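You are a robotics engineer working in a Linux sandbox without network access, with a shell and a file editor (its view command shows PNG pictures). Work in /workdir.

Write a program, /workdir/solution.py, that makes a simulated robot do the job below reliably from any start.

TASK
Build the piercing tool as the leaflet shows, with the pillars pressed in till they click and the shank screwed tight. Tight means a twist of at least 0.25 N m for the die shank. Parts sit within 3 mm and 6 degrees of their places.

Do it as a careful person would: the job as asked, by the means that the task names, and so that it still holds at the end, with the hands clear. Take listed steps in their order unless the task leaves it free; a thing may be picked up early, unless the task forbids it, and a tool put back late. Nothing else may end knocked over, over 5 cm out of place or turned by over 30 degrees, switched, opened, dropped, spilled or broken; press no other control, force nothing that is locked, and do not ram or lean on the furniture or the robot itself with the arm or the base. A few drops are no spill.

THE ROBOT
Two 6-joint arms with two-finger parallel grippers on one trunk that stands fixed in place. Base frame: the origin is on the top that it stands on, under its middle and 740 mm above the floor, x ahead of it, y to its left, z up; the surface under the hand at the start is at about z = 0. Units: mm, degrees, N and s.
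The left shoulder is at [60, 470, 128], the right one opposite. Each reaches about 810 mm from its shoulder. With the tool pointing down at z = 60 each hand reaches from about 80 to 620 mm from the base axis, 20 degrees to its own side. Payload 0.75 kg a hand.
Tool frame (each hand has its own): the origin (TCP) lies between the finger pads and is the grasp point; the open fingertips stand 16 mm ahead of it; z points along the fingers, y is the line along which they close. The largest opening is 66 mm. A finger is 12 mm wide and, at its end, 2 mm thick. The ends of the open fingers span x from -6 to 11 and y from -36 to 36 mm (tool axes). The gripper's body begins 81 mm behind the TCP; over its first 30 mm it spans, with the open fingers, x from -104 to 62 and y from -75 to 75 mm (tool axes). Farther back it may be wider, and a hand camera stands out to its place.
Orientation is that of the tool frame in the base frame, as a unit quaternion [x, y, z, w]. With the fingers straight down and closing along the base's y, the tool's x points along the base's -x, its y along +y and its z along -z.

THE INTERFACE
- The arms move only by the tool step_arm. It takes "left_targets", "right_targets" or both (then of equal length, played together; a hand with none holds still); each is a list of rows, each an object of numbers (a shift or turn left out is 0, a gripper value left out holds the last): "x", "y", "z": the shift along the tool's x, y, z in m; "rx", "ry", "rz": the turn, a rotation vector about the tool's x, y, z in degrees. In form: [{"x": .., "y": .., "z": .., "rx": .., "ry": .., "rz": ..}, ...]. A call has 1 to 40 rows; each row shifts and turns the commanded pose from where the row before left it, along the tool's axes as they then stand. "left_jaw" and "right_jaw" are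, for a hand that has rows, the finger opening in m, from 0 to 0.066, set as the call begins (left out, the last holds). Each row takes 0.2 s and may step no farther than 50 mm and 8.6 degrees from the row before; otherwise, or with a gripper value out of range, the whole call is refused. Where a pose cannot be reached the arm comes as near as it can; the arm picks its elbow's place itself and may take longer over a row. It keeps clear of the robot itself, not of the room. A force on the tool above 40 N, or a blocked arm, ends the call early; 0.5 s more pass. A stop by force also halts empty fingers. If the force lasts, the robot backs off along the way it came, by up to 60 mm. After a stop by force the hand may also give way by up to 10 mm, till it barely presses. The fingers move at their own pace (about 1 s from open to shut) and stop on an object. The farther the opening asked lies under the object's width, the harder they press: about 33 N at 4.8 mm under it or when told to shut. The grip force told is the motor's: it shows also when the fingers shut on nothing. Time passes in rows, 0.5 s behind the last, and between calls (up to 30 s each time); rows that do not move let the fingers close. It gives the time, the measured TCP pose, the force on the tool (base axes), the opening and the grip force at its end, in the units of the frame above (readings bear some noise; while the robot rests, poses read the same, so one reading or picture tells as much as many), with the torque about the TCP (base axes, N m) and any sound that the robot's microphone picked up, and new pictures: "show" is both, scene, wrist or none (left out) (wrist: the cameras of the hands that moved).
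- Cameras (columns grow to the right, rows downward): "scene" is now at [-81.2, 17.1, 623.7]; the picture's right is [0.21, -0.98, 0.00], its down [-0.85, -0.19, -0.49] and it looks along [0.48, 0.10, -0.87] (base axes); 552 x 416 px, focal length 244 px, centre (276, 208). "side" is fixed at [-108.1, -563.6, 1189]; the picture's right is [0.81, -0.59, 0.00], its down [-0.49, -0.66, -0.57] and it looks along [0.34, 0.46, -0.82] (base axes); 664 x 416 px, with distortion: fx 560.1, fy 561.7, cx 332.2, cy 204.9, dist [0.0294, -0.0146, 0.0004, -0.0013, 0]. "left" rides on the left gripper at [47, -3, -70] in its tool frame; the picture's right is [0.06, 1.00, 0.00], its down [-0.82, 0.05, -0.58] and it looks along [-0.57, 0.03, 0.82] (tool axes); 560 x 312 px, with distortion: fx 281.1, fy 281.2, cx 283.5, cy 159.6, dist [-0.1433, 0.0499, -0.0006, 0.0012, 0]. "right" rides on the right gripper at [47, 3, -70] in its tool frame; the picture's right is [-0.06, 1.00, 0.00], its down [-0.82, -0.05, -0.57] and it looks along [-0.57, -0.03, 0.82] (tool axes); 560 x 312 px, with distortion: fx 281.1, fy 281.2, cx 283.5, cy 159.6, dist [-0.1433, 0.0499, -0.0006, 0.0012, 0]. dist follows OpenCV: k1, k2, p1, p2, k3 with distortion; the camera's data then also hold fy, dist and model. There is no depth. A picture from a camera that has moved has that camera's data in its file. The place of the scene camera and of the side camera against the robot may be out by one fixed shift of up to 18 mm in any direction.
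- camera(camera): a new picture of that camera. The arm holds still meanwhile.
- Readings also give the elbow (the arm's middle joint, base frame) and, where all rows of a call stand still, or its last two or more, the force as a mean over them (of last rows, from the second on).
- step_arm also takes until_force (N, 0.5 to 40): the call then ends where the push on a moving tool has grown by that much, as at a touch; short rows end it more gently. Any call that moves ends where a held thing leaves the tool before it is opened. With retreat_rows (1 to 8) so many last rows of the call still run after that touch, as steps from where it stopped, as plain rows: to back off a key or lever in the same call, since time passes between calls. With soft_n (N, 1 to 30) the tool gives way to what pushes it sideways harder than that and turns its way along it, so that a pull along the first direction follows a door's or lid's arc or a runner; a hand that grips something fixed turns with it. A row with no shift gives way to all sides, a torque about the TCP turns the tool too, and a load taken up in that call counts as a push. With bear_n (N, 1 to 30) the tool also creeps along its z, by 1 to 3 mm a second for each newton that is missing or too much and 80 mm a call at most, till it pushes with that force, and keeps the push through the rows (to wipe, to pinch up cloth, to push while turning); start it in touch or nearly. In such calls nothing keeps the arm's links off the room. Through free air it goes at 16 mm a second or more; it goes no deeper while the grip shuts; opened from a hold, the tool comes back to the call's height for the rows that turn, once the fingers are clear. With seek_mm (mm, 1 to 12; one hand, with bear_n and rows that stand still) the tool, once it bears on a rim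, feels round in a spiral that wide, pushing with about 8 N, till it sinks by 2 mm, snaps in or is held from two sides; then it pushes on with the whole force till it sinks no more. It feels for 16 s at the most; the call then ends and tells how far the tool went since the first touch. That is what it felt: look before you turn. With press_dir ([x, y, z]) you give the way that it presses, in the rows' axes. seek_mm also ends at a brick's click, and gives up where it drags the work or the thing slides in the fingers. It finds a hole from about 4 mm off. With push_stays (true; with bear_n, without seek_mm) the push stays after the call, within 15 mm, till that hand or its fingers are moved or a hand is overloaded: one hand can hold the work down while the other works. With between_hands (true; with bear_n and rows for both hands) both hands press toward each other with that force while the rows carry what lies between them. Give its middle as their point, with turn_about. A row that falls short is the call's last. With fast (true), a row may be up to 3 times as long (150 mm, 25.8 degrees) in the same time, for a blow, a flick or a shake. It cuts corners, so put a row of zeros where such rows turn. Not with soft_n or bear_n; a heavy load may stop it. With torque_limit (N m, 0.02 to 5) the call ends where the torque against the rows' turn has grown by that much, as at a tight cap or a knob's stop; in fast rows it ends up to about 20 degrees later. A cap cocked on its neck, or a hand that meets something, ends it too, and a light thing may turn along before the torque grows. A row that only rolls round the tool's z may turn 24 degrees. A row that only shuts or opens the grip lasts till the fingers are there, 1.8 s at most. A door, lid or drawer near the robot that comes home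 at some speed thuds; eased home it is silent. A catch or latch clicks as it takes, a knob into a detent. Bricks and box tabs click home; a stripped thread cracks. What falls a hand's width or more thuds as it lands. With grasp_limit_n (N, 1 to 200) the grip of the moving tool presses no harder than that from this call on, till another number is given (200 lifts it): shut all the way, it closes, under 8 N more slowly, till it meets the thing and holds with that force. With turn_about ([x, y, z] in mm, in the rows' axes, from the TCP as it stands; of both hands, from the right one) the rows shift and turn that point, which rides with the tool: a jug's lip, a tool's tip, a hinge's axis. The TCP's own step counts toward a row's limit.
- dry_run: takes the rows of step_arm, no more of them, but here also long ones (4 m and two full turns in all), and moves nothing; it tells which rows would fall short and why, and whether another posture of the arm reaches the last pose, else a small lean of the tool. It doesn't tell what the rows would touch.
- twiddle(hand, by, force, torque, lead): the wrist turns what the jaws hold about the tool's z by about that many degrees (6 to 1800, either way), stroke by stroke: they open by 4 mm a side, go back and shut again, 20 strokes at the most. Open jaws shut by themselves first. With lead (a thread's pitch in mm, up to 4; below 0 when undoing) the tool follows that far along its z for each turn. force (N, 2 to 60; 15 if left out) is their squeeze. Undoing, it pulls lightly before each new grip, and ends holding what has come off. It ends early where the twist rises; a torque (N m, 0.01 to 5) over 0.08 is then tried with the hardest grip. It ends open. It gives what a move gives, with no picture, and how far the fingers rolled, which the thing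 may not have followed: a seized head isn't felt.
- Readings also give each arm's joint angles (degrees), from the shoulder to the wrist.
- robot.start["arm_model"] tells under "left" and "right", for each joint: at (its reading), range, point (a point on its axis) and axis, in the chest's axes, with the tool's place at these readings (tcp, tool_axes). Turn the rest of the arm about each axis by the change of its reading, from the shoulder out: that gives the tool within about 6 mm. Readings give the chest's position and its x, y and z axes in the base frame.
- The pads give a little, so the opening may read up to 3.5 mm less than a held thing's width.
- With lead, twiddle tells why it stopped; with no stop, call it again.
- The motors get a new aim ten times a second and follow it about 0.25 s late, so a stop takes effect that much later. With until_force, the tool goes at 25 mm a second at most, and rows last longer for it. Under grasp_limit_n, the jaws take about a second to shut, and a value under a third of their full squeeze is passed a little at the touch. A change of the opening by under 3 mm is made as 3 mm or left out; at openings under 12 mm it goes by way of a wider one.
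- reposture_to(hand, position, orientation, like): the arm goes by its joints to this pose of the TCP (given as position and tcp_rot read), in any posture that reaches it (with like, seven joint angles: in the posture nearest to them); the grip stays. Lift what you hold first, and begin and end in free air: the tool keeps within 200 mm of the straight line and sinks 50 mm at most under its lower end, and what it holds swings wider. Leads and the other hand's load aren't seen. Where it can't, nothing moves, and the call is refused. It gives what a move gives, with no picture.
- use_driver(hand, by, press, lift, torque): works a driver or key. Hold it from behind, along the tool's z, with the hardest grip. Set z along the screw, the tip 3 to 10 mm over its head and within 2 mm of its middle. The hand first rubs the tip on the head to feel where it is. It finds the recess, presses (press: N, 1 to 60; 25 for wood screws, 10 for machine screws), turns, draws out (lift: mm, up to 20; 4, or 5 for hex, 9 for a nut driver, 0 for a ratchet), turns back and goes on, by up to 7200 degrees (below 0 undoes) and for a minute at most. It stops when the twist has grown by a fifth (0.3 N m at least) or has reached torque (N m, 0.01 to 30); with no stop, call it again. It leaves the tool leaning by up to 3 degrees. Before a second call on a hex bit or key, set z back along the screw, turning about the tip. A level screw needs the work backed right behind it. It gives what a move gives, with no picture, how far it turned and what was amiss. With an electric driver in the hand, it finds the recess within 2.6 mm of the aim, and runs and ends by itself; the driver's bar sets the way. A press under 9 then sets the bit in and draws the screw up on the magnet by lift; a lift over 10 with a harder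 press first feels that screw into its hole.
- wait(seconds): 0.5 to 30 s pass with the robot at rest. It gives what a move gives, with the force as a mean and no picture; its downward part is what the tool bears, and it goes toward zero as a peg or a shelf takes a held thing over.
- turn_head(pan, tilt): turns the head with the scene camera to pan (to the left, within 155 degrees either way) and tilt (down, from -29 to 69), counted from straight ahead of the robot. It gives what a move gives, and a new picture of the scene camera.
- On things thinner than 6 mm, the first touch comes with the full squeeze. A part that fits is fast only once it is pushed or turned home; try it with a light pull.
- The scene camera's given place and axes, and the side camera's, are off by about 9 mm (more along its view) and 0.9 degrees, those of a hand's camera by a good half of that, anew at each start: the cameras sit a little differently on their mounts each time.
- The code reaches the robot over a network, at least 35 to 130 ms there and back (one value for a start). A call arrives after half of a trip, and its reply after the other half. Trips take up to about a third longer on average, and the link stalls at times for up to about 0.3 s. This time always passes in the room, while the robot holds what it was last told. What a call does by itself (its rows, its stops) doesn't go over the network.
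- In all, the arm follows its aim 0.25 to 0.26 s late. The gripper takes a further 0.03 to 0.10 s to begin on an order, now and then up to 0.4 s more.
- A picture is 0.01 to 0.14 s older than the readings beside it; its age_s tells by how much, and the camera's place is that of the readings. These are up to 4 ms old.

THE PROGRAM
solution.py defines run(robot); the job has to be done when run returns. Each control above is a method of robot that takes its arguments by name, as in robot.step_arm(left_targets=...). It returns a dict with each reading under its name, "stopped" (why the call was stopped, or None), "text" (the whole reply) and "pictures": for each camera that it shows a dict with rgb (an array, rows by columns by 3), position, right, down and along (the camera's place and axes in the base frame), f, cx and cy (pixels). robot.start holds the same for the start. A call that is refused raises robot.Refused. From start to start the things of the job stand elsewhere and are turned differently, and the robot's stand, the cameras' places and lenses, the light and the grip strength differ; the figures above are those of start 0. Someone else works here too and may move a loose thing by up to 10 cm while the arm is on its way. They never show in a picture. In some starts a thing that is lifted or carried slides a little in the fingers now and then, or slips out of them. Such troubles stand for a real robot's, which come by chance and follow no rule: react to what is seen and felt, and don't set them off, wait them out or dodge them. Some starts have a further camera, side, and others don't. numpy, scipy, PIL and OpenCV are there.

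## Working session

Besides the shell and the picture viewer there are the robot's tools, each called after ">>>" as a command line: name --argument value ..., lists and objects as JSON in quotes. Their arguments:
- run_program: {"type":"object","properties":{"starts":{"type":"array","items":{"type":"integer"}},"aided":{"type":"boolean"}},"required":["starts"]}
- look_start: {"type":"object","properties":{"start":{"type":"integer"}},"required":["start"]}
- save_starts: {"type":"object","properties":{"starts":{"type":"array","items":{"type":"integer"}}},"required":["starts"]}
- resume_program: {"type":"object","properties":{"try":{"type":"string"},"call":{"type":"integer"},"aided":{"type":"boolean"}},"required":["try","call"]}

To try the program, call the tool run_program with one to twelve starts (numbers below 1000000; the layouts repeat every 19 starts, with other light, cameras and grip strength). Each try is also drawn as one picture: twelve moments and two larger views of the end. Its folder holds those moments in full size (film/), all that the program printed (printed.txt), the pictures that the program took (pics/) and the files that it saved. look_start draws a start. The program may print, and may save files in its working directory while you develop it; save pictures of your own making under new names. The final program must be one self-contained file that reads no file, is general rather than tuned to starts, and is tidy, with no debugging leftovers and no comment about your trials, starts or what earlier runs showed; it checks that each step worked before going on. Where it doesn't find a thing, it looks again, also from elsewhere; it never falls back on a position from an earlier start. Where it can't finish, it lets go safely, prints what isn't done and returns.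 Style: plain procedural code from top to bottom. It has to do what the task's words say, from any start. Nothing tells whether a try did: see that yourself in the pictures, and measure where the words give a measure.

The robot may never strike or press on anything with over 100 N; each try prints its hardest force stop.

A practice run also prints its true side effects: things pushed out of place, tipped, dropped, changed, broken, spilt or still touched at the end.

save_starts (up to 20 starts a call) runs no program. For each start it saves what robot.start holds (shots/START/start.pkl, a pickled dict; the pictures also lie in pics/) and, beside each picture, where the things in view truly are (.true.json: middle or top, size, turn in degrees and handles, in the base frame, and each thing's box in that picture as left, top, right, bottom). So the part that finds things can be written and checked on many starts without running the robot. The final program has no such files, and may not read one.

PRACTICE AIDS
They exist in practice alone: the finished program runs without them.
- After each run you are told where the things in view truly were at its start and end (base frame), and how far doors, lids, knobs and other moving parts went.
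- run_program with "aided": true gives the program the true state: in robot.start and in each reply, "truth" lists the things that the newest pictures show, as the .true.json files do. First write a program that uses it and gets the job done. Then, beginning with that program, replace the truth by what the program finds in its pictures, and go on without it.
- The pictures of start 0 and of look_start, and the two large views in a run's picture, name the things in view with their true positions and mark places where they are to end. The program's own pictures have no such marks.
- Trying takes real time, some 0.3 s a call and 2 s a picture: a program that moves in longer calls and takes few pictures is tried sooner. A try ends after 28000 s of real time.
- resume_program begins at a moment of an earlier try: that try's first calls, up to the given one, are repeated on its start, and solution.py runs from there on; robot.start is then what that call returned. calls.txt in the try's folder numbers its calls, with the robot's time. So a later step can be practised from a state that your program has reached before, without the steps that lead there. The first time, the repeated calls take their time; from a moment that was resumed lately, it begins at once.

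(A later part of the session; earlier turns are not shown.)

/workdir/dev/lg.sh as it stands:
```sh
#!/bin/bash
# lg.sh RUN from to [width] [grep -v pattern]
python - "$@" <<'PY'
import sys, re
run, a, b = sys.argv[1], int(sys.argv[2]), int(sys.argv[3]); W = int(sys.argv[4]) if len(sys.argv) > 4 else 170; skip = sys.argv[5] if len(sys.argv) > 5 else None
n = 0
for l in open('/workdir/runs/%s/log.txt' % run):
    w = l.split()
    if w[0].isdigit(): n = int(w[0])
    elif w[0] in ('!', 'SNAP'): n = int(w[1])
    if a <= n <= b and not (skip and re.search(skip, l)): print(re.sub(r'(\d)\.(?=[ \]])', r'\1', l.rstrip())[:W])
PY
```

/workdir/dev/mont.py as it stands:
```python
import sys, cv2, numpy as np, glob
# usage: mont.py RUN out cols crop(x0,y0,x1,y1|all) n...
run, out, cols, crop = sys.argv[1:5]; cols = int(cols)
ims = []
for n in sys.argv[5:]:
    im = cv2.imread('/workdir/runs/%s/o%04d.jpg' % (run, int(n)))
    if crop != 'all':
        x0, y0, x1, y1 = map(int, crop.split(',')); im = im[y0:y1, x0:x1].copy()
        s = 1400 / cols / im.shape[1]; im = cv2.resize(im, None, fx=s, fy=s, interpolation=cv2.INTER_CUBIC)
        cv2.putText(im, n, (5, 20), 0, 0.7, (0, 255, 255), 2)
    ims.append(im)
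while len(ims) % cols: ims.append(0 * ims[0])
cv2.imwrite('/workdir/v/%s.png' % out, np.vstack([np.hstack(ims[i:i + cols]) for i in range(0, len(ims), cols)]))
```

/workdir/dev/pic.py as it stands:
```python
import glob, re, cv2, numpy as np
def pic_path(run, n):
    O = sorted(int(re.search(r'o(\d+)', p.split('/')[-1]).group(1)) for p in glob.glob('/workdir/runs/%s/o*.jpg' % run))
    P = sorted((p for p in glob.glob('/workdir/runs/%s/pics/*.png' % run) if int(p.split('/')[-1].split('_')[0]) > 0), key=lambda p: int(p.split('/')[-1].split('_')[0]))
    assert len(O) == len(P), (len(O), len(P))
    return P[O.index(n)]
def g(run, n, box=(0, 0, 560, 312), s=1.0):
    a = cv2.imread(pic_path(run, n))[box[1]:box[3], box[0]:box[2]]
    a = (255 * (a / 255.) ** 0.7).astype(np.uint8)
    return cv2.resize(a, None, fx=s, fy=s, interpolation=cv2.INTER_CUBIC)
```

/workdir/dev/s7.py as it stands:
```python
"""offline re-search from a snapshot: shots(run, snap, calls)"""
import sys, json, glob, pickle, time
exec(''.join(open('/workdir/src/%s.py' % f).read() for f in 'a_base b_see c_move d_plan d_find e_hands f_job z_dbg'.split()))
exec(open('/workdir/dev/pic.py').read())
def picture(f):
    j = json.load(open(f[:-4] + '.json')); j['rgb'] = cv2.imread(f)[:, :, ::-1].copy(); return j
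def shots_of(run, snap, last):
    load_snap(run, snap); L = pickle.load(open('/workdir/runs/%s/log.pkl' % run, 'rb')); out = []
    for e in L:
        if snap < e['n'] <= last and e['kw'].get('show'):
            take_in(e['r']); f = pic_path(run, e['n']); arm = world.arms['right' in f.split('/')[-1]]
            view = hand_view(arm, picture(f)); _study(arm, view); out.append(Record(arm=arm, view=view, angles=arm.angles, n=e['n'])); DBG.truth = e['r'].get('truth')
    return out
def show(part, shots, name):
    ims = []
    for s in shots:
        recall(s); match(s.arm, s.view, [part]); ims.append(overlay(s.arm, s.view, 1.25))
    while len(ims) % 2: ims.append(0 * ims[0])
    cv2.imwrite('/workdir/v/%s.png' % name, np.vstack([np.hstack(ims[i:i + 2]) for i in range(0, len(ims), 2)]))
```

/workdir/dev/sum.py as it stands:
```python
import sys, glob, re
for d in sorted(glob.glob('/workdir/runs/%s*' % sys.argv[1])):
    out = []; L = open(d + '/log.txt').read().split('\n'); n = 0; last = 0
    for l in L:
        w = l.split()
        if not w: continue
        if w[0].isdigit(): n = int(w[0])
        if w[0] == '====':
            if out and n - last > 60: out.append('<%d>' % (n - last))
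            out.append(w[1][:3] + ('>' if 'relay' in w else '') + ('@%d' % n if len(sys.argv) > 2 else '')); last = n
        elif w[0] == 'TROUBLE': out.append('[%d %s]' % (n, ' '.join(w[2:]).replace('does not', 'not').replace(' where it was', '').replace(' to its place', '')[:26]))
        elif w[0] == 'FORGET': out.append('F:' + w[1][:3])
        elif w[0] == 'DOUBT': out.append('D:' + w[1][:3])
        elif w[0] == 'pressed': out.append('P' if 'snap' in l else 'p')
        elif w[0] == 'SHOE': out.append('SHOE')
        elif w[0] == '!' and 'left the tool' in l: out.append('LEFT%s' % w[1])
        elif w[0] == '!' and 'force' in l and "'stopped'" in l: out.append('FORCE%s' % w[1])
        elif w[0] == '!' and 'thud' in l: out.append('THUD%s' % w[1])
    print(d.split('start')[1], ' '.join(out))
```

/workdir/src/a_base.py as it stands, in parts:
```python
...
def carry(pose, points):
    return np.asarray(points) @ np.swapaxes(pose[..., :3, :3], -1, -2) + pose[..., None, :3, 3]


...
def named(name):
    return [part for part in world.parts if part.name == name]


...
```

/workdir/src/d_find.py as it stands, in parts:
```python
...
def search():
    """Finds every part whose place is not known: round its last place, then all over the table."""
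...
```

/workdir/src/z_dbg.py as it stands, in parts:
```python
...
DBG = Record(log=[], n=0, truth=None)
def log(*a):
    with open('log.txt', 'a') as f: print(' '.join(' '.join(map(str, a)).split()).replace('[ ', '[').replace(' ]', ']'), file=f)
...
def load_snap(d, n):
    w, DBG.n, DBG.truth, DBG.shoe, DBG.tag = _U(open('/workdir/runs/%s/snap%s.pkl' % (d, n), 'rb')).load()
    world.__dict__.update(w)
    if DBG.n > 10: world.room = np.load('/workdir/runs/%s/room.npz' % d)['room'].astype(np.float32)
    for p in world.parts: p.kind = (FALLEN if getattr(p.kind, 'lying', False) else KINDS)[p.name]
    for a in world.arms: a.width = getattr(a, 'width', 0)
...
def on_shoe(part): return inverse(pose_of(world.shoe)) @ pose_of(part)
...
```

```bash
cd /workdir; python dev/sum.py 025 x; for s in 107 109 110 111 112 113 114 116 118; do echo $s $(grep -c tighten runs/025_start$s/log.txt) $(grep tighten runs/025_start$s/log.txt | tail -5 | sed 's/\[(.*//' | awk '{print $2, $NF}' | tr '\n' ' '); done
```

```text
107 dow@37 dow@71 blo@103 but@134 but@163 p bri@216 pil@249 P pil@298 P spr@343 spr@376 bus@411 bus@447 pla@478 p p [543 plate not sit] <67> pla@545 p p p <88> pun@633 pun@659 <80> sha@739
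108 dow@37 dow@71 blo@108 but@138 p <64> but>@202 but@222 bri@263 pil@292 P pil>@336 pil@358 P spr@401 spr>@441 LEFT452 F:spr [453 spring is not] spr@467 bus@502 bus@530 pla@563 p pun@623 pun@656 sha@694 [720 left hand has no free way] [720 left hand has no free way] [720 left hand has no free way] [720 left hand has no free way] [720 left hand has no free way] [720 left hand has no free way] [720 left hand has no free way]
109 dow@37 dow@67 blo>@96 blo@114 [119 block not show] D:blo F:blo blo@146 but@176 but@205 bri>@240 bri@259 pil@288 P pil@335 P spr@380 spr@420 bus@459 bus@490 pla>@520 pla@542 p p <66> pun@608 pun@635 sha@668
110 dow@37 dow@65 p <65> blo@130 but@162 but@195 bri@228 pil@258 P pil@302 P spr@344 spr@383 bus@418 bus@447 pla@477 pun@508 pun@539 sha@567
111 dow@37 dow@68 blo@103 but@134 but@167 bri@207 pil@235 P pil@285 P spr@333 [337 spring not show] D:spr F:spr spr@362 spr@400 bus@438 bus@470 pla@503 pun@532 pun>@589 pun@607 sha@640
112 dow@37 dow@67 blo@108 [119 block not come free] blo@130 but@160 but@186 bri@212 pil@239 P pil>@283 pil@307 P spr@351 spr@388 [398 spring not come free] spr@413 bus@459 bus>@494 bus@511 pla@544 p pun@597 LEFT608 F:pun [609 punch is not] pun@624 pun@654 sha@687
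113 dow@37 dow@67 blo@94 but>@124 but@142 but>@169 but@187 bri@216 pil@249 P pil@293 P spr@340 spr@373 bus@404 bus@438 pla@471 [490 left arm was stopped on it] D:pla F:pla pla@527 [543 left arm was stopped on it] pla@559 FORCE598 p p p [648 plate not sit] <89> pla@648 pun@684 pun@711 sha@755
114 dow@37 dow@71 blo@102 but@131 but>@165 but@183 p bri@237 [239 bridge not show] D:bri F:bri bri@264 pil@295 P pil@343 P spr@388 spr@420 bus@453 bus@481 pla@515 p pun@566 p p [718 punch not sit] <154> pun@720 p p [854 punch not sit] <136> pun@856 p p [989 punch not sit] <135> pun@991 <91> pun@1082 <138> sha@1220
115 dow@37 p p [117 dowel not sit] <82> dow@119 dow@170 blo@202 [207 block not show] D:blo F:blo blo@232 but@259 but@297 bri@332 pil@362 P pil@407 P spr@457 spr@496 bus@530 bus@559 pla@596 p pun@649 pun@681 sha@711 LEFT831 F:sha [830 shank is not] FORCE905 FORCE959 FORCE963 <253> sta@964 [964 hand can take the shank wh] sta@966 [966 hand can take the shank wh] sta@966 [966 hand can take the shank wh] sta@966 [966 hand can take the shank wh] sta@966 [966 hand can take the shank wh] sta@966 [966 hand can take the shank wh]
116 dow@37 dow@69 blo@105 but@136 but@168 bri@206 pil@233 P pil@276 P spr@319 spr@358 bus@394 bus@424 pla@455 p pun@508 pun@536 <116> sha@652
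117 dow@36 dow@67 blo@94 but@126 <61> but@187 bri@231 pil@262 P pil@306 P spr@351 spr@385 bus@422 bus@454 pla@481 [483 plate not show] D:pla F:pla [508 hand can take the plate] [510 hand can take the plate] [512 hand can take the plate] [514 hand can take the plate] [514 hand can take the plate] [514 hand can take the plate]
118 dow@37 dow@73 blo@108 but@138 but@167 bri@201 pil@227 P pil>@274 pil@293 P spr@337 spr@373 bus@410 bus@440 [451 bush not come free] bus@462 pla@492 p p <68> pun@560 pun@588 sha@622
107 23 -12.3 0.32] -12.9 0.38] -13.4 0.34] -13.9 0.22] -15.0 0.42]
109 26 264.4 0.33] 263.9 0.28] 263.2 0.36] 262.7 0.35] 262.2 0.46]
110 46 319.6 0.37] 319.1 0.41] 318.6 0.41] 318.1 0.34] 317.6 0.45]
111 11 105.0 0.08] 343.1 0.] 340.8 0.12] 339.2 0.11] 337.5 0.45]
112 22 -12.5 0.35] -13.0 0.38] -13.5 0.39] -14.0 0.26] -14.9 0.45]
113 21 314.1 0.] 311.7 0.35] 311.2 0.4] 310.7 0.31] 310.1 0.46]
114 19 341.2 0.33] 340.7 0.3] 340.1 0.35] 339.6 0.41] 339.1 0.42]
116 28 327.4 0.35] 326.9 0.41] 326.4 0.38] 325.9 0.4] 325.4 0.44]
118 40 326.4 0.34] 325.9 0.4] 325.4 0.41] 324.9 0.36] 324.4 0.42]
```

```bash
cd /workdir; dev/lg.sh 025_start114 566 722 150 | cut -c1-135 | sed 's/ shoe:.*//' | head -175
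```

```text
566 LOOK l [0.1 0.5 -0.3 0 0.1 0]
seat plate [0.33 -0.22 69.11] err [1.3 -0.3 0.1] z 69 tilt 0/0.4 yaw 0.0/0.6
SNAP 566 punch
==== punch left 0 2.1 t 1289.1
567 l n23 [491 107 98] miss [-1.1 1.4 -0.3] F [-5 -0 -1] w 53.0
568 LOOK l [0.1 -0.4 0.1 0 0 0.2]
569 l n4 [492 105 67] miss [1.1 0.6 -0.1] F [-0 -0 1] w 26.9
570 LOOK l [0.1 -0.2 -0.4 -0 0 0]
571 l n4 [491 106 50] miss [-0.3 0.3 -2.8] F [2 -0 0] w 26.9
572 LOOK l [0.2 0.1 -0.1 -0 0 -0]
573 l n3 [491 106 44] miss [-0.4 0.4 -2.2] F [1 -0 0] w 26.9
574 l n2 [492 104 47] miss [1.1 -0.5 0.4] F [3 0 1] w 26.9
575 l n2 [491 106 46] miss [-0.5 0 -0.7] F [6 0 -1] w 26.9
577 l n6 [489 107 58] miss [-0.7 -0.4 -0.9] F [-0 -0 -2] w 11.6 push -1.0
578 LOOK l [0 0.1 -0.1 -0 0 -0] err [88.7 -274.1 0.6] z 12 tilt 1/1.7 punch:0.94/2.4/2.3
579 l n27 miss [0.4 -0.2 -0.1] F [6 0 1] w 11.6 foot [-14.9 -0.6 95.2] err [-29 -0.6 0.2] z 94 tilt 1/0.4
580 LOOK l [-0.1 0 0.4 -0 -0 -0.3] err [-29.4 -0.6 -0.6] z 94 tilt 1/1.6
581 l n3 miss [0.4 0.2 0.8] F [6 0 1] w 11.6 foot [-14.8 -0.8 90.1] err [-29 -1 0.1] z 90 tilt 0/0.7
582 LOOK l [-0.1 0 -0 -0 0 -0] err [-29 -0.9 -0.7] z 91 tilt 0/0.7
583 l n4 miss [-0 -0.3 0.5] F [5 0 -1] w 11.6 foot [-15.1 0 85.8] err [-29.1 -0.2 -0.2] z 86 tilt 1/0.8
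584 l n4 miss [0.1 -0.5 1.1] F [5 1 0] w 11.6 push 0.0 foot [-15.2 0.1 81.4] err [-29.2 -0.1 -0.6] z 82 tilt 0/0.7
585 l n2 miss [-0 -0.5 -2] F [6 -1 0] w 11.6 push 1.0 foot [-14.9 0.1 76.9] err [-28.9 -0.1 -0.1] z 77 tilt 1/0.7
586 l n2 miss [-0.3 -0.3 -0.6] F [5 -1 1] w 11.6 push 1.0 foot [-14.8 0.2 74.7] err [-28.8 1 -0.3] z 75 tilt 1/0.9
587 LOOK l [-0.2 0.2 -0 0 0 0.1] err [-29 0.8 -0.6] z 75 tilt 1/0.8
threaded
588 l n5 miss [0 -0.4 -0.6] F [1 -0 1] w 11.6 push 1.0 foot [-15.1 -0 63.8] err [-29.2 -0.2 -1.2] z 64 tilt 1/0.5
589 l n5 miss [0.2 -0.6 2.5] F [2 -0 9] w 11.6 push 1.0 foot [-15.4 0.1 56.3] err [-29.4 1 -0.7] z 57 tilt 1/0.5
590 l n3 miss [0.4 -0.7 3] F [1 -1 7] w 11.6 push 1.0 foot [-15.4 0.1 56.3] err [-29.4 1 -0.7] z 57 tilt 1/0.5
591 l n2 miss [0.4 -0.7 1.5] F [2 -0 9] w 11.6 push 2.5 foot [-15.4 0 56.3] err [-29.5 0.9 -0.7] z 57 tilt 1/0.5
592 l n5 miss [0.6 -0.2 1.3] F [2 -0 6] w 11.6 push 2.5 foot [-15.4 -0.6 56] err [-29.3 -0.7 -1] z 57 tilt 1/0.6
593 LOOK l [0 0.1 0.1 -0 0 -0.1] err [-29.2 -0.8 -1.1] z 57 tilt 1/0.5 rack:0.62/0.5/1.0 plate:0.72/1.4/0.5 bush:0.48/0.6/0.6 pillar:0.
594 l n2 miss [0.7 -0.1 1.5] F [4 -0 11] w 11.6 push 4.0 foot [-15.2 -0.7 56] err [-29.2 -0.8 -1] z 57 tilt 1/0.4
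595 l n5 miss [0.4 -0.8 1.4] F [2 -0 11] w 11.6 push 4.0 foot [-15.5 -0 55.8] err [-29.5 1 -1.2] z 57 tilt 1/0.3
596 LOOK l [0.1 0.1 -0.3 0.1 -0 0] err [-29.4 1 -0.9] z 57 tilt 1/0.3
597 l n5 miss [0.8 0.2 1.9] F [3 -0 10] w 11.6 push 6.0 foot [-15.3 -1.1 56.5] err [-29.2 -1 -0.5] z 57 tilt 1/0.4
598 LOOK l [0 -0 0.4 -0 0 -0.1] err [-29.2 -1 -0.9] z 57 tilt 1/0.4 rack:0.59/0.5/0.7 plate:0.73/1.2/1.2 bush:0.48/0.6/0.2 pillar:0.51/
599 l n5 miss [0.4 -0.7 1.3] F [3 -0 12] w 11.6 push 8.0 foot [-15.4 0.1 55.8] err [-29.4 1.1 -1.2] z 57 tilt 1/0.3
600 LOOK l [0 0.1 -0.2 0 -0 -0] err [-29.5 1 -1] z 57 tilt 1/0.4
601 l n3 miss [0.8 -0.3 -0.5] F [3 1 -0] w 11.6 push -1.0 foot [-15.6 -0.6 59] err [-29.5 -0.5 -1] z 59 tilt 1/0.4
602 LOOK l [0.1 -0 -0.1 0 0 0] err [-29.4 -0.6 -0.7] z 60 tilt 1/0.4
603 l n2 miss [0.2 -0.3 -0.2] F [5 0 0] w 11.6 foot [-15.1 -0.1 57.8] err [-29.1 0.9 -0.2] z 58 tilt 1/0.5
604 l n3 miss [0.3 -0.5 2.4] F [2 -0 9] w 11.6 push 1.0 foot [-15.2 -0.2 56.1] err [-29.2 0.9 -0.9] z 57 tilt 1/0.4
605 l n2 miss [0.3 -0.3 2.6] F [2 -1 7] w 11.6 push 1.0 foot [-15.2 -0.2 56] err [-29.2 0.9 -1] z 57 tilt 1/0.5
606 l n2 miss [0.3 -0.2 1.5] F [2 -0 8] w 11.6 push 2.5 foot [-15.2 -0.3 56] err [-29.2 0.8 -1] z 57 tilt 1/0.5
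607 l n5 miss [0.5 0.1 1.5] F [-1 -1 7] w 11.6 push 2.5 foot [-15.1 -0.9 56] err [-29 -0.8 -1] z 57 tilt 1/0.4
608 LOOK l [-0.2 0.1 0.1 -0 -0 -0] err [-29.2 -1 -1.1] z 57 tilt 1/0.5 rack:0.73/0.5/0.4 plate:0.69/1.2/0.7 bush:0.36/0.5/0.1 pillar:0.
609 l n2 miss [0.7 0.2 1.5] F [2 -0 7] w 11.6 push 4.0 foot [-15.3 -1 55.9] err [-29.2 -0.9 -1.1] z 57 tilt 1/0.5
610 l n5 miss [0.4 -0.6 1.7] F [0 1 7] w 11.6 push 4.0 foot [-15.3 -0.2 56.2] err [-29.4 0.9 -0.8] z 57 tilt 1/0.4
611 LOOK l [0 -0 0.1 0 -0 0] err [-29.4 0.9 -0.9] z 57 tilt 1/0.4
612 l n5 miss [0.6 0.3 1.4] F [4 -1 11] w 11.6 push 6.0 foot [-15.2 -1 55.9] err [-29.1 -0.9 -1.1] z 57 tilt 1/0.6
613 LOOK l [-0.1 0 0.1 -0 0 -0] err [-29.2 -0.9 -1.1] z 57 tilt 1/0.4 rack:0.69/0.5/0.9 plate:0.70/1.2/0.8 bush:0.64/0.5/0.6 pillar:0.5
614 l n5 miss [0.5 -0.8 1.5] F [2 -2 9] w 11.6 push 8.0 foot [-15.8 -0.1 55.9] err [-29.7 1 -1.1] z 57 tilt 1/0.6
615 LOOK l [0.2 0 -0 0 -0 0] err [-29.6 1 -1.1] z 57 tilt 1/0.6
616 l n3 miss [0.1 -0.1 0.9] F [-3 0 -1] w 11.6 push -1.0 foot [-15 -0.2 60.3] err [-29 0.8 -0.7] z 61 tilt 1/0.5
617 LOOK l [-0.1 -0 -0.1 -0 -0 0] err [-29.2 0.8 -0.6] z 61 tilt 1/0.5
618 l n3 miss [0.4 -0.6 0.2] F [2 0 1] w 11.6 foot [-15.4 -0.1 58.1] err [-29.4 1 -0.9] z 59 tilt 1/0.4
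619 l n3 miss [0.2 -0.4 2] F [2 -1 9] w 11.6 push 1.0 foot [-15.3 -0.2 56.1] err [-29.2 0.9 -0.9] z 57 tilt 1/0.5
620 l n2 miss [0.3 -0.3 2.7] F [-4 -0 4] w 11.6 push 1.0 foot [-15.2 -0.1 56.1] err [-29.2 0.9 -0.9] z 57 tilt 1/0.3
621 l n2 miss [0.3 -0.3 1.4] F [0 -0 8] w 11.6 push 2.5 foot [-15.2 -0.2 56] err [-29.2 0.9 -1] z 57 tilt 1/0.4
622 l n5 miss [0.7 0.3 1.4] F [-1 -0 5] w 11.6 push 2.5 foot [-15.1 -1 55.9] err [-29 -0.9 -1.1] z 57 tilt 1/0.4
623 LOOK l [-0.2 0 -0 -0 0 -0.1] err [-29.2 -1 -1.1] z 57 tilt 1/0.4 rack:0.64/0.5/0.6 plate:0.68/1.3/0.9 bush:0.40/0.5/0.0 pillar:0.56
624 l n2 miss [0.8 0.2 1.5] F [1 -1 7] w 11.6 push 4.0 foot [-15.3 -1 55.9] err [-29.2 -0.9 -1.1] z 57 tilt 1/0.6
625 l n5 miss [0.5 -0.4 1.5] F [-0 -0 6] w 11.6 push 4.0 foot [-15.5 -0.2 55.8] err [-29.4 0.9 -1.2] z 57 tilt 1/0.6
626 LOOK l [-0 -0.1 -0 0 -0 0.1] err [-29.5 1 -1.2] z 57 tilt 1/0.6
627 l n5 miss [0.8 0 1.8] F [1 -1 8] w 11.6 push 6.0 foot [-15.5 -0.8 56.1] err [-29.3 -0.8 -0.9] z 57 tilt 1/0.5
628 LOOK l [0.1 0.1 0.3 -0.1 0 -0.2] err [-29.2 -0.8 -1.1] z 57 tilt 1/0.5 rack:0.73/0.5/0.8 plate:0.69/1.2/1.3 bush:0.48/0.5/0.1 pilla
629 l n5 miss [0.4 -0.7 1.3] F [3 -0 13] w 11.6 push 8.0 foot [-15.6 0 55.7] err [-29.5 1.1 -1.3] z 57 tilt 1/0.5
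630 LOOK l [0 0 -0 0.1 -0 0.1] err [-29.5 1.1 -1.3] z 57 tilt 1/0.5
631 l n3 miss [0.2 -0.4 -0.9] F [-3 -1 -1] w 11.6 push -1.0 foot [-15.2 0 58.3] err [-29.2 1 -0.7] z 59 tilt 1/0.4
632 LOOK l [-0.1 0.1 -0.1 0 -0 0] err [-29.3 1 -1.5] z 60 tilt 1/0.4
633 l n2 miss [0.6 -1.1 -1.6] F [5 -1 0] w 11.6 foot [-15.4 -0 56.1] err [-29.3 0.9 -0.9] z 57 tilt 1/0.7
634 l n2 miss [0.3 -0.4 2.4] F [-3 -0 2] w 11.6 push 1.0 foot [-15.3 -0.1 55.9] err [-29.3 0.9 -1.1] z 57 tilt 1/0.5
635 l n2 miss [0.4 -0.6 1.5] F [-0 -0 4] w 11.6 push 2.5 foot [-15.3 -0 55.9] err [-29.3 1.1 -1.1] z 57 tilt 1/0.3
636 l n5 miss [0.3 -0.4 1.5] F [2 -2 6] w 11.6 push 2.5 foot [-15.2 -0.2 55.9] err [-29.2 0.9 -1.1] z 57 tilt 1/0.3
637 LOOK l [-0.1 0.1 0 -0.1 0 -0.1] err [-29.3 0.7 -1.1] z 57 tilt 1/0.3 rack:0.64/0.5/0.7 plate:0.67/1.3/1.0 bush:0.64/0.5/0.4 pillar:
638 l n2 miss [0.5 -0.3 1.5] F [4 0 9] w 11.6 push 4.0 foot [-15.3 -0.3 55.8] err [-29.3 0.8 -1.2] z 57 tilt 1/0.3
639 l n5 miss [0.2 -1.1 1.4] F [1 -1 7] w 11.6 push 4.0 foot [-15.6 0.6 55.8] err [-29.6 2.6 -1.2] z 57 tilt 1/0.4
640 LOOK l [0.1 -0.1 -0.2 0 -0 0] err [-29.5 2.7 -1] z 57 tilt 1/0.4
641 l n5 miss [0.1 -0.3 1.4] F [1 -1 8] w 11.6 push 6.0 foot [-15.1 -0 55.9] err [-29.1 1 -1.1] z 57 tilt 1/0.3
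642 LOOK l [-0.2 0.4 -0.1 -0 0 -0] err [-29.1 0.6 -1.1] z 57 tilt 1/0.2 rack:0.71/0.6/0.8 plate:0.55/1.3/1.6 bush:0.60/0.5/0.4 pillar:0
643 l n5 miss [0.5 -0.6 1.5] F [5 -1 13] w 11.6 push 8.0 foot [-15.6 0.1 55.9] err [-29.6 2.1 -1.1] z 57 tilt 1/0.4
644 LOOK l [0.1 -0.2 -0.1 0.1 -0 0.1] err [-29.5 2.4 -1] z 57 tilt 1/0.4
645 l n3 miss [0.1 -0.4 -0.4] F [-2 -1 -2] w 11.6 push -1.0 foot [-15.2 0.4 59] err [-29.2 2.3 -1] z 60 tilt 1/0.7
646 LOOK l [-0.1 -0.1 0 0 0 0] err [-29.2 2.3 -0.8] z 60 tilt 1/0.7
647 l n2 miss [0.5 0 1.2] F [-2 1 -1] w 11.6 foot [-15.3 0.5 59.2] err [-29.3 2.4 -0.8] z 60 tilt 1/0.7
648 l n3 miss [0.3 -0.8 1] F [1 -0 8] w 11.6 push 1.0 foot [-15.5 0.2 56.1] err [-29.5 1.1 -0.9] z 57 tilt 1/0.5
649 l n2 miss [0.4 -0.6 2.6] F [1 -1 10] w 11.6 push 1.0 foot [-15.5 0.1 56.1] err [-29.4 1.1 -0.9] z 57 tilt 1/0.5
650 l n2 miss [0.4 -0.7 1.5] F [3 1 9] w 11.6 push 2.5 foot [-15.6 0.2 56.1] err [-29.5 1.2 -0.9] z 57 tilt 1/0.5
651 l n5 miss [0.5 -0.4 1.5] F [1 -1 8] w 11.6 push 2.5 foot [-15.4 -0.2 56.1] err [-29.4 0.8 -0.9] z 57 tilt 1/0.5
652 LOOK l [0 0.2 0.1 -0 0.1 0.1] err [-29.2 0.6 -1] z 57 tilt 1/0.4 rack:0.63/0.6/1.0 plate:0.56/1.2/0.9 bush:0.64/0.5/0.6 pillar:0.63
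653 l n2 miss [0.6 -0.2 1.5] F [1 -1 7] w 11.6 push 4.0 foot [-15.4 -0.4 56] err [-29.3 0.6 -1] z 57 tilt 1/0.4
654 l n5 miss [0.2 -1 1.5] F [1 0 8] w 11.6 push 4.0 foot [-15.4 0.5 56] err [-29.5 2.5 -1] z 57 tilt 0/0.2
655 LOOK l [0.1 -0.1 -0.1 0.1 -0 -0.1] err [-29.4 2.7 -0.8] z 57 tilt 0/0.2
656 l n5 miss [0.4 -0.2 1.4] F [4 -1 13] w 11.6 push 6.0 foot [-15.1 -0.3 56] err [-29.2 0.8 -1] z 57 tilt 1/0.2
657 LOOK l [-0.1 0.1 0.1 -0 0 -0] err [-29.2 0.6 -1] z 57 tilt 1/0.2 rack:0.69/0.6/0.9 plate:0.57/1.2/0.8 bush:0.68/0.5/0.3 pillar:0.52
658 l n5 miss [0.3 -0.7 1.6] F [1 -2 12] w 11.6 push 8.0 foot [-15.3 0.3 56.1] err [-29.3 1.3 -0.9] z 57 tilt 0/0.2
659 LOOK l [0.1 -0.1 -0.1 0 -0 0] err [-29.3 1.4 -0.8] z 57 tilt 0/0.2
660 l n3 miss [-0 -0.4 -1.3] F [1 -1 -3] w 11.6 push -1.0 foot [-14.9 0.4 58.4] err [-29 2.4 -0.6] z 59 tilt 0/0.3
661 l n2 miss [0.2 -0.3 -0.9] F [0 -1 -2] w 11.6 push -1.0 foot [-15 0 58.8] err [-29 1 -0.2] z 59 tilt 1/0.3
662 LOOK l [-0.1 -0 -0.1 0 -0 -0] err [-29.1 0.9 -1.2] z 60 tilt 1/0.3
663 l n2 miss [-0.6 -0.4 0.5] F [-4 -1 -1] w 11.6 foot [-15.1 0.1 58.7] err [-29.1 1 -1.3] z 60 tilt 1/0.3
664 l n3 miss [0.7 -0.5 1.5] F [2 -1 10] w 11.6 push 1.0 foot [-15.5 -0.2 56.2] err [-29.6 0.8 -0.8] z 57 tilt 1/0.4
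665 l n2 miss [0.8 -0.4 2.7] F [1 -1 8] w 11.6 push 1.0 foot [-15.5 -0.2 56.2] err [-29.6 0.8 -0.8] z 57 tilt 1/0.4
666 l n2 miss [0.7 -0.5 1.5] F [3 -1 10] w 11.6 push 2.5 foot [-15.6 -0.1 56.2] err [-29.6 0.9 -0.8] z 57 tilt 0/0.4
667 l n5 miss [0.5 -0.1 1.6] F [4 -1 11] w 11.6 push 2.5 foot [-15.3 -0.4 56.3] err [-29.2 0.6 -0.7] z 57 tilt 1/0.4
668 LOOK l [0.1 0 0.1 -0 0.1 -0.1] err [-29 0.6 -0.8] z 57 tilt 1/0.4 rack:0.70/0.6/1.0 plate:0.58/1.2/0.6 bush:0.80/0.5/0.5 pillar:0.6
669 l n2 miss [0.4 -0 1.5] F [4 0 10] w 11.6 push 4.0 foot [-15 -0.4 56.2] err [-29.1 0.7 -0.8] z 57 tilt 1/0.3
670 l n5 miss [0.3 -0.9 1.5] F [2 -0 10] w 11.6 push 4.0 foot [-15.4 0.4 56.3] err [-29.5 2.5 -0.7] z 57 tilt 0/0.2
671 LOOK l [0.1 -0.2 0 0 -0 0.1] err [-29.4 2.6 -0.7] z 57 tilt 0/0.2
672 l n5 miss [0.2 -0.1 1.4] F [0 -0 8] w 11.6 push 6.0 foot [-14.9 -0.2 56.1] err [-28.9 0.9 -0.9] z 57 tilt 0/0.3
673 LOOK l [-0.2 0.1 0.1 -0.1 -0 0] err [-29 0.8 -0.9] z 57 tilt 0/0.2 rack:0.71/0.6/0.3 plate:0.60/1.2/1.0 bush:0.68/0.5/0.3 pillar:0.
674 l n5 miss [0.1 -0.6 1.4] F [5 -1 13] w 11.6 push 8.0 foot [-15.1 0.3 56] err [-29.2 2.4 -1] z 57 tilt 0/0.3
675 LOOK l [-0.1 -0.3 -0.2 0.1 -0 0] err [-29.3 2.7 -0.8] z 57 tilt 0/0.4
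676 l n3 miss [-0.3 -0.9 -1.3] F [-2 -1 -2] w 11.6 push -1.0 foot [-15.1 0.9 58.4] err [-29.2 2.9 -0.6] z 59 tilt 1/0.4
677 l n2 miss [-0.3 -0.9 -0.9] F [-2 -1 -2] w 11.6 push -1.0 foot [-15.1 0.9 58.8] err [-29.2 2.9 -1.2] z 59 tilt 1/0.4
678 LOOK l [-0 0.2 -0.1 0 0 -0] err [-29.1 2.7 -1] z 60 tilt 1/0.4
679 l n2 miss [0.4 -1.6 0.8] F [-2 -1 0] w 11.6 foot [-15.2 0.8 59] err [-29.2 2.8 -1] z 60 tilt 1/0.4
680 l n3 miss [-0.1 -0.8 1.1] F [2 -1 10] w 11.6 push 1.0 foot [-15.2 0.5 56] err [-29.3 2.6 -1] z 57 tilt 1/0.5
681 l n2 miss [-0.1 -0.6 2.6] F [-2 -1 4] w 11.6 push 1.0 foot [-15.1 0.6 56.1] err [-29.2 2.6 -0.9] z 57 tilt 1/0.5
682 l n2 miss [0 -0.8 1.4] F [2 0 7] w 11.6 push 2.5 foot [-15.2 0.5 56] err [-29.3 2.6 -1] z 57 tilt 0/0.4
684 l n5 [350 59 125] miss [-2 1.6 -2.3] F [-0 0 -2] w 21.4
685 l n29 [297 68 119] miss [0.8 0.2 1] F [0 0 1] w 66.0
686 LOOK l [-0.1 -0.8 0.4 -0.3 -0.1 -0]
687 l n32 [360 114 120] miss [-1.5 0.2 0.1] F [0 0 1] w 66.0
688 LOOK l [-0.2 0.6 0.1 0.1 0.1 -0.4]
seat punch [0.03 0.09 56.12] err [-28.9 2.2 -0.4] z 57 tilt 1/1.1
689 l n31 [354 59 127] miss [-0.2 0.4 -1.4] F [0 0 1] w 29.9
690 LOOK l [0.1 -0.6 0.2 -0.2 -0.1 -0] rack:0.51/0.6/2.8 plate:0.81/1.6/1.9 block:0.67/0.4/0.6 bridge:0.63/0.4/0.4 bush:0.57/0.5/0.4 bu
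691 l n4 [354 59 113] miss [0.2 0.2 -1.7] F [1 0 1] w 0.0
692 l n5 [355 59 111] miss [0.1 0.5 0.4] F [-1 -0 5] w 0.0 push 1.0
693 l n5 [355 59 111] miss [0.3 0.4 3] F [-0 1 8] w 0.0 push 1.0
694 l n5 [355 59 111] miss [0.4 0.2 2.9] F [2 2 12] w 0.0 push 5.0
695 l n5 [354 59 111] miss [0.1 0.3 3] F [2 0 14] w 0.0 push 9.0
696 l n5 [354 60 111] miss [-0.3 0.5 3] F [3 1 19] w 0.0 push 13.0
697 l n5 [354 60 110] miss [-0.4 0.5 2.9] F [4 1 22] w 0.0 push 17.0
699 l n5 [354 61 127] miss [-1.5 0.5 -1.2] F [-0 -0 -1] w 0.0
pressed []
700 l n7 [296 67 122] miss [1 -0.6 0.3] F [4 1 0] w 66.0
701 LOOK l [0.2 -0 -0 0 -0 0.5]
702 l n32 [360 114 123] miss [-0.3 -0.1 1.9] F [0 -0 1] w 66.0
703 LOOK l [-0 0.5 0.1 0.1 0 -0.4]
seat punch [0.15 0.21 56.44] err [-28.9 2.5 -0.1] z 57 tilt 1/1.4
704 l n21 [354 60 129] miss [-0.8 0.7 0.5] F [-4 0 -1] w 29.9
705 LOOK l [-0.1 0.1 -0.1 -0.1 -0.1 -0.1] rack:0.38/0.6/2.4 plate:0.76/1.6/1.6 block:0.66/0.4/1.5 bridge:0.80/0.4/0.5 bush:0.54/0.5/0.3
706 l n5 [354 58 115] miss [0.5 0.3 -0.3] F [-0 1 1] w 0.0
707 l n5 [355 58 112] miss [0.8 0.3 0.5] F [0 0 1] w 0.0 push 1.0
708 l n5 [354 58 111] miss [0.6 0.1 1.2] F [3 0 2] w 0.0 push 1.0
709 l n5 [354 58 110] miss [0.4 -0.3 2.8] F [3 1 13] w 0.0 push 5.0
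710 l n5 [354 58 110] miss [0.2 -0.2 2.8] F [1 -1 16] w 0.0 push 9.0
711 l n5 [354 59 110] miss [-0.4 0 2.9] F [2 -1 19] w 0.0 push 13.0
712 l n5 [354 59 110] miss [-0.7 0.3 2.9] F [1 -1 22] w 0.0 push 17.0
714 l n5 [354 59 127] miss [-0.1 0.4 -1.7] F [-3 -1 -0] w 0.0
pressed []
715 l n8 [296 68 121] miss [0.8 0.3 -0.7] F [4 0 0] w 65.6
716 LOOK l [0.3 -0.5 -0.2 -0 0 0.3]
717 l n32 [360 113 121] miss [0.1 -0.9 0.6] F [0 -0 1] w 65.6
718 LOOK l [0 0.5 0.2 0 0.1 -0.3]
seat punch [0.21 0.25 56.38] err [-28.8 2.4 -0.2] z 57 tilt 1/1.5
TROUBLE the punch does not sit
720 l n7 [361 120 161] miss [-0.5 0.5 0.4] F [1 -0 -1] w 65.6
SNAP 720 punch
==== punch left 0 1.6 t 1548.2
721 l n9 [351 54 155] miss [0.3 0 0.2] F [-5 0 -1] w 52.4
722 LOOK l [0 0.5 -0.2 0.1 0.1 0.4]
```

```bash
cd /workdir; cat > dev/s8.py <<'E'
exec(open('/workdir/dev/s7.py').read())
import re
for d in sorted(glob.glob('/workdir/runs/025_start*')):
    run=d.split('/')[-1]
    L=open(d+'/log.txt').read().split('\n')
    snaps=[int(l.split()[1]) for l in L if l.startswith('SNAP') and l.split()[2] in('punch','shank')]
    for n,m in zip(snaps,snaps[1:]):
        if n==m: continue
        load_snap(run,n)
        if DBG.tag!='punch': continue
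        plate,bridge=named('plate')[0],named('bridge')[0]
        k=0; feet=[]; 
        for l in L:
            w=l.split()
            if w and w[0].isdigit():
                k=int(w[0])
                r=re.search(r'foot \[([^\]]*)\]',l)
                if n<k<=m and r: feet.append([float(x) for x in r.group(1).split()])
        if not feet: continue
        feet=np.array(feet); sx=np.sign(feet[-1,0])
        P=on_shoe(plate); B=on_shoe(bridge)
        hp=[h for h in carry(P,[(15,0,0),(-15,0,0)]) if np.sign(h[0])==sx][0]; hb=[h for h in carry(B,[(15,0,0),(-15,0,0)]) if np.sign(h[0])==sx][0]
        print(run[-3:],n,m-n,'bridge-plate',(hb-hp)[:2],'at rim',((feet[:,2]>55)&(feet[:,2]<57.5)).sum(),'at plate',((feet[:,2]>79.5)&(feet[:,2]<82)).sum(), 'last',feet[-1])
E
python dev/s8.py
```

```text
107 633 26 bridge-plate [0.34 0.36] at rim 0 at plate 1 last [-15.7   0.1  51.8]
107 659 80 bridge-plate [0.36 0.02] at rim 2 at plate 20 last [15.5  0.7 51.3]
108 623 33 bridge-plate [ 0.77 -0.8 ] at rim 1 at plate 1 last [-14.3   0.2  52.9]
108 656 38 bridge-plate [ 0.59 -0.73] at rim 0 at plate 5 last [16.3  1.  52.9]
109 608 27 bridge-plate [-0.25 -0.07] at rim 0 at plate 1 last [14.8 -0.4 54.3]
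109 635 33 bridge-plate [-0.4   0.23] at rim 1 at plate 1 last [-14.8   0.4  54.1]
110 508 31 bridge-plate [-0.32  0.22] at rim 2 at plate 1 last [-15.2   0.7  51. ]
110 539 28 bridge-plate [-0.36  0.45] at rim 0 at plate 1 last [14.9  0.6 52.5]
111 532 57 bridge-plate [-1.47 -0.54] at rim 8 at plate 5 last [-15.2  -0.3  53.6]
111 607 33 bridge-plate [-1.36 -0.59] at rim 2 at plate 1 last [16.2  0.  54.4]
112 609 45 bridge-plate [ 0.62 -0.03] at rim 1 at plate 1 last [14.5  0.4 52.9]
112 654 33 bridge-plate [ 0.63 -0.05] at rim 0 at plate 1 last [-16.5   0.5  51.9]
113 684 27 bridge-plate [ 0.19 -0.01] at rim 0 at plate 1 last [16.6 -0.4 51.5]
113 711 44 bridge-plate [0.16 0.21] at rim 3 at plate 6 last [-15.2   0.8  52.1]
114 566 154 bridge-plate [-1.5   1.06] at rim 51 at plate 1 last [-15.2   0.5  56. ]
114 720 136 bridge-plate [-1.75  0.6 ] at rim 42 at plate 0 last [-15.3  -0.1  55.3]
114 856 135 bridge-plate [-1.87  0.44] at rim 40 at plate 1 last [-15.3  -0.4  55.6]
114 991 91 bridge-plate [-1.94  0.39] at rim 34 at plate 1 last [-13.7   0.4  53. ]
114 1082 138 bridge-plate [-1.97  0.11] at rim 1 at plate 22 last [14.8  0.6 54.1]
115 649 32 bridge-plate [0.79 1.22] at rim 0 at plate 1 last [-14.8  -0.1  52. ]
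115 681 30 bridge-plate [0.65 1.23] at rim 0 at plate 1 last [14.8  0.  51.2]
116 508 28 bridge-plate [-0.36 -0.13] at rim 0 at plate 0 last [-14.5  -0.1  54. ]
116 536 116 bridge-plate [-0.21 -0.09] at rim 3 at plate 30 last [14.7  0.4 52.2]
118 560 28 bridge-plate [0.51 0.49] at rim 0 at plate 0 last [-14.6  -0.   53.2]
118 588 34 bridge-plate [0.71 0.57] at rim 1 at plate 1 last [15.3 -0.7 53. ]
```

```bash
cd /workdir; dev/lg.sh 025_start116 546 630 150 | sed 's/ shoe:.*//; s/ rack:.*//; s/ w 1[0-9.]*//' | cut -c1-125 | head -70
```

```text
546 r n6 [446 -251 63] miss [2.5 0.1 2.6] F [1 -1 -3] push -1.0
547 LOOK r [0.1 -0 0 0 -0 0.1] err [-555.8 -159.7 -0] z 16 tilt 1/1.6
548 r n28 miss [-0.1 0.8 -1.2] F [1 -0 1] foot [15.5 0.6 94.3] err [29.4 0.9 0.3] z 94 tilt 1/0.6
549 LOOK r [-0.5 0.1 -0.1 -0 -0.1 -0.2] err [29.8 1 0.2] z 94 tilt 1/0.7 plate:0.71/1.7/0.4 shank:0.81/0.6/0.2 punch:0.96/0.7
550 r n3 miss [0.4 1.1 -0] F [7 -0 1] foot [16 0.5 89.5] err [29.8 0.9 0.5] z 89 tilt 1/0.6
551 LOOK r [-0.1 0 -0.1 -0 -0 -0] err [29.8 0.9 -0.3] z 89 tilt 1/0.6 plate:0.73/0.7/0.7 shank:0.91/0.4/0.5 punch:0.93/0.6/0.
552 r n4 miss [0 0.3 2.7] F [2 -0 0] foot [15.3 0.1 88.3] err [29.1 0.4 0.3] z 88 tilt 1/0.6
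553 r n2 miss [-0.1 -0.3 0.2] F [4 0 0] foot [14.7 -0.4 85.8] err [27.6 -1 -0.2] z 85 tilt 1/0.5
554 r n4 miss [0.4 0.1 1.8] F [4 -0 0] push 0.0 foot [15.5 -0.1 82.4] err [29.4 0.2 0.4] z 82 tilt 1/0.8
555 r n2 miss [-0.5 0.1 1.4] F [5 -0 2] push 1.0 foot [14.5 0.2 81.3] err [27.4 0.6 0.3] z 81 tilt 1/0.7
556 r n2 miss [-0.5 0.3 2.3] F [0 1 5] push 1.0 foot [14.7 0.3 81] err [27.6 0.7 0] z 81 tilt 1/0.5
557 r n2 miss [-0.7 0.1 1.4] F [-1 0 8] push 2.5 foot [14.3 0.2 80.9] err [27.3 0.6 -0.1] z 81 tilt 1/0.3
558 r n5 miss [-0.4 1 1.5] F [-5 2 4] push 2.5 foot [15 0.9 80.9] err [28.1 2.4 -0.1] z 81 tilt 2/0.2
559 LOOK r [-0.1 0 -0 0 0 -0] err [28.3 2.5 0.1] z 81 tilt 2/0.5
560 LOOK r [-0 0 -0 0 0 -0] err [28.5 2.4 0.2] z 81 tilt 2/1.1
561 r n3 miss [1.7 0.3 3.6] F [-6 1 -2] push -1.0 foot [17.2 -1 88.1] err [31.8 -1.5 0.1] z 88 tilt 2/1.1
562 r n5 miss [0.7 -0.8 -0.6] F [4 -0 -1] foot [15 -1.1 88.9] err [27.9 -1.8 -0.1] z 88 tilt 3/0.6
563 LOOK r [-0 -0.2 0.1 0 -0 0] err [27.8 -1.9 -0.2] z 88 tilt 3/0.7 plate:0.77/1.1/0.5 shank:0.87/0.5/0.4 punch:0.88/0.7/0.7
564 r n3 miss [0.2 0 1.6] F [7 -1 0] foot [15.2 -0.2 87.1] err [28.2 0.1 0.1] z 86 tilt 3/0.7
565 r n5 miss [0.2 0.1 2.2] F [6 1 0] push 0.0 foot [15.4 -0.2 82.7] err [28.4 0.1 -0.3] z 82 tilt 3/0.5
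566 r n2 miss [-0.5 0.2 0.7] F [1 -1 1] push 1.0 foot [14.6 0.3 80.9] err [26.6 0.7 -0.1] z 81 tilt 3/0.5
567 r n2 miss [-0.3 0.2 2.4] F [-1 -0 5] push 1.0 foot [14.8 0.1 80.8] err [26.8 0.5 -0.2] z 80 tilt 4/0.4
568 r n2 miss [-0.6 0.1 1.5] F [-2 1 6] push 2.5 foot [14.5 0.3 80.8] err [26.6 1.8 -0.2] z 80 tilt 4/0.4
569 r n5 miss [-0.9 1.3 1.7] F [-5 1 3] push 2.5 foot [15 1.2 81] err [28 2.8 0] z 81 tilt 4/0.2
570 LOOK r [0 -0 0 -0 0 0] err [27.9 2.8 -0] z 81 tilt 4/0.5
571 LOOK r [0 -0 0 -0 0 -0] err [27.9 2.7 -0.1] z 80 tilt 4/0.6
572 r n3 miss [1.8 1.2 2] F [-6 -0 -2] push -1.0 foot [17.3 -0.3 86.5] err [32.3 0.2 0.5] z 86 tilt 3/0.2
573 r n5 miss [0.6 -0.1 0.3] F [8 -1 2] foot [15.5 -0.6 89.8] err [28.6 -0.3 -0.2] z 89 tilt 3/0.5
574 LOOK r [0.2 0.1 0 -0 0 -0] err [28.4 -0 -0.2] z 90 tilt 3/0.5 plate:0.74/1.0/0.6 shank:0.86/0.5/0.2 punch:0.94/0.8/0.3 pi
575 r n4 miss [-0.1 0.1 0.9] F [7 -1 0] foot [14.9 -0 86.4] err [28 0.4 -0.6] z 86 tilt 3/0.5
576 r n4 miss [-0.3 -0.1 1.5] F [5 -0 0] push 0.0 foot [14.8 0 82] err [27.8 0.4 0] z 82 tilt 3/0.5
577 r n2 miss [-0.2 0.3 1.1] F [2 -1 6] push 1.0 foot [14.9 0.2 80.6] err [28 0.6 -0.4] z 80 tilt 4/0.4
578 r n2 miss [0.6 0.6 2.4] F [0 1 7] push 1.0 foot [16 -0.1 80.5] err [29 0.4 -0.5] z 80 tilt 6/0.2
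579 r n2 miss [0.4 0.5 1.6] F [7 -0 4] push 2.5 foot [15.5 0.1 80.6] err [28.6 0.6 -0.4] z 80 tilt 5/0.2
580 r n5 miss [-0.3 1.4 1.5] F [-1 1 5] push 2.5 foot [15.4 1.1 80.6] err [28.5 2.6 -0.4] z 80 tilt 5/0.1
581 LOOK r [-0 -0.1 -0.1 0 0 -0] err [28.7 2.5 -0.3] z 80 tilt 5/0.2
582 LOOK r [0 -0 -0 0 0 -0] err [28.3 2.4 -0.1] z 80 tilt 5/1.4
583 r n3 miss [1.5 0.7 3.6] F [7 1 1] push -1.0 foot [17 -0.5 88.1] err [31.9 -1 0.1] z 88 tilt 4/0.3
584 r n5 miss [-0.9 -0.1 0.5] F [1 -0 -1] foot [14 0.3 90] err [26 0.7 0] z 89 tilt 4/0.6
585 LOOK r [-0.1 0.1 0 -0 -0.1 0] err [26.2 0.9 0.2] z 90 tilt 4/0.9 plate:0.74/1.1/0.6 shank:0.92/0.5/0.5 punch:1.00/0.7/0.9
586 r n4 miss [0.6 0.1 5.4] F [4 -0 1] foot [15.8 -0.4 90.9] err [28.8 -0 -0.1] z 90 tilt 4/0.6
587 r n3 miss [-0.6 0.2 -0.7] F [3 0 -0] foot [14.5 0.2 84.8] err [26.6 0.6 -0.2] z 84 tilt 4/0.4
588 r n4 miss [0.7 0.2 0.2] F [-5 0 3] push 0.0 foot [15.9 -0.3 80.7] err [28.9 0.1 -0.3] z 80 tilt 5/0.5
589 r n2 miss [0.7 0.3 2.5] F [7 0 3] push 1.0 foot [15.8 -0.3 80.7] err [28.7 0.1 -0.3] z 80 tilt 5/0.5
590 r n2 miss [0.3 0.1 1.4] F [5 -0 5] push 2.5 foot [15.3 -0.2 80.6] err [28.2 0.3 -0.4] z 80 tilt 5/0.5
591 r n5 miss [-0.6 1.3 1.5] F [-5 2 5] push 2.5 foot [15.1 1 80.5] err [27.1 2.6 -0.5] z 80 tilt 5/0.3
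592 LOOK r [-0.1 -0 -0.1 -0 0 -0] err [27.2 2.6 -0.3] z 80 tilt 5/0.3
593 LOOK r [-0 0 -0 -0 0 0] err [27 2.6 -0.2] z 80 tilt 5/1.0
594 r n3 miss [1.4 0.9 2.1] F [-1 0 -2] push -1.0 foot [16.9 -0.3 86.6] err [31 0.2 -0.4] z 86 tilt 5/0.1
595 r n5 miss [-0 0.1 -1.2] F [7 0 0] foot [15.7 -0.7 88.3] err [28.7 -0.3 0.3] z 87 tilt 5/0.5
596 LOOK r [0.1 0.3 0.1 -0 0 -0] err [28.4 -0 0.2] z 88 tilt 5/0.9 plate:0.76/1.1/0.8 shank:0.90/0.5/0.6 punch:0.89/0.9/0.6 p
597 r n3 miss [0.1 0.7 -0.2] F [8 0 0] foot [16.1 -0.2 85.3] err [30.2 0.1 0.3] z 85 tilt 4/0.8
598 r n2 miss [0.4 -0.7 0.1] F [5 -0 0] foot [15.7 -1.6 85.6] err [28.7 -3.2 -0.4] z 85 tilt 4/0.7
599 r n2 miss [0.1 1.1 -0.5] F [5 -1 -0] foot [16.2 0 85] err [30.3 0.4 -0] z 85 tilt 4/0.6
600 r n4 miss [0.1 1.1 0.3] F [6 1 2] push 0.0 foot [16.5 0 80.8] err [30.5 0.4 -0.2] z 80 tilt 4/0.5
601 r n2 miss [0.7 0.9 2.5] F [6 1 4] push 1.0 foot [16.4 0.1 80.7] err [30.3 0.5 -0.3] z 80 tilt 4/0.5
602 r n2 miss [0.1 0.8 1.4] F [7 1 6] push 2.5 foot [15.6 0.4 80.6] err [28.5 0.9 -0.4] z 81 tilt 3/0.4
603 r n5 miss [-1.5 1 1.5] F [-5 1 6] push 2.5 foot [14.4 1.2 80.6] err [26.4 2.9 -0.4] z 81 tilt 3/0.5
604 LOOK r [-0.2 -0.3 -0.1 0 0 0] err [26.4 2.6 -0.2] z 81 tilt 3/0.4
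605 LOOK r [-0 -0 -0 0 0 -0] err [26.3 2.5 -0.1] z 81 tilt 3/0.7
606 r n3 miss [1.4 0.7 -0.3] F [-4 1 -1] push -1.0 foot [16.7 -0.5 84.2] err [31.7 -1 0.2] z 84 tilt 2/0.2
607 r n5 miss [-1.8 0.2 -0.7] F [1 -1 -1] foot [13.7 2 88.8] err [25.8 4.3 -0.2] z 88 tilt 3/0.6
608 LOOK r [-0 0.2 0.1 -0 -0 -0] err [24.8 4.5 -0.2] z 89 tilt 3/0.6 plate:0.76/1.1/0.7 shank:0.85/0.5/0.1 punch:0.94/0.7/0.4
609 r n3 miss [1.6 -0.1 -1] F [-4 -1 -1] foot [16.4 -0.3 84.5] err [30.4 0.1 -0.5] z 84 tilt 3/0.5
610 r n2 miss [0.6 -0.2 -0.5] F [7 0 1] foot [15.6 0.2 85] err [28.7 0.6 -0] z 85 tilt 3/0.4
611 r n2 miss [0.6 -0.2 -0.4] F [6 0 0] foot [15.5 0.3 85.1] err [28.6 0.7 0.1] z 85 tilt 3/0.4
612 r n4 miss [-0 -0.2 0.5] F [7 0 0] push 0.0 foot [14.9 0.6 80.9] err [28 2 -0.1] z 81 tilt 3/0.4
613 r n2 miss [0.9 0.6 2.1] F [3 1 9] push 1.0 foot [16.5 -0.3 80.5] err [30.4 0.2 -0.5] z 80 tilt 4/0.4
614 r n2 miss [0.3 0.5 1.6] F [7 0 6] push 2.5 foot [15.6 0.1 80.6] err [28.5 0.6 -0.4] z 80 tilt 3/0.4
615 r n5 miss [-0.6 1.5 1.5] F [-3 0 4] push 2.5 foot [15.2 1.1 80.7] err [28.2 2.8 -0.3] z 81 tilt 3/0.3
```

```bash
cd /workdir; python dev/mont.py 025_start116 m 3 300,60,560,330 549 563 585 593 596 608
```

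```text
(no output)
```

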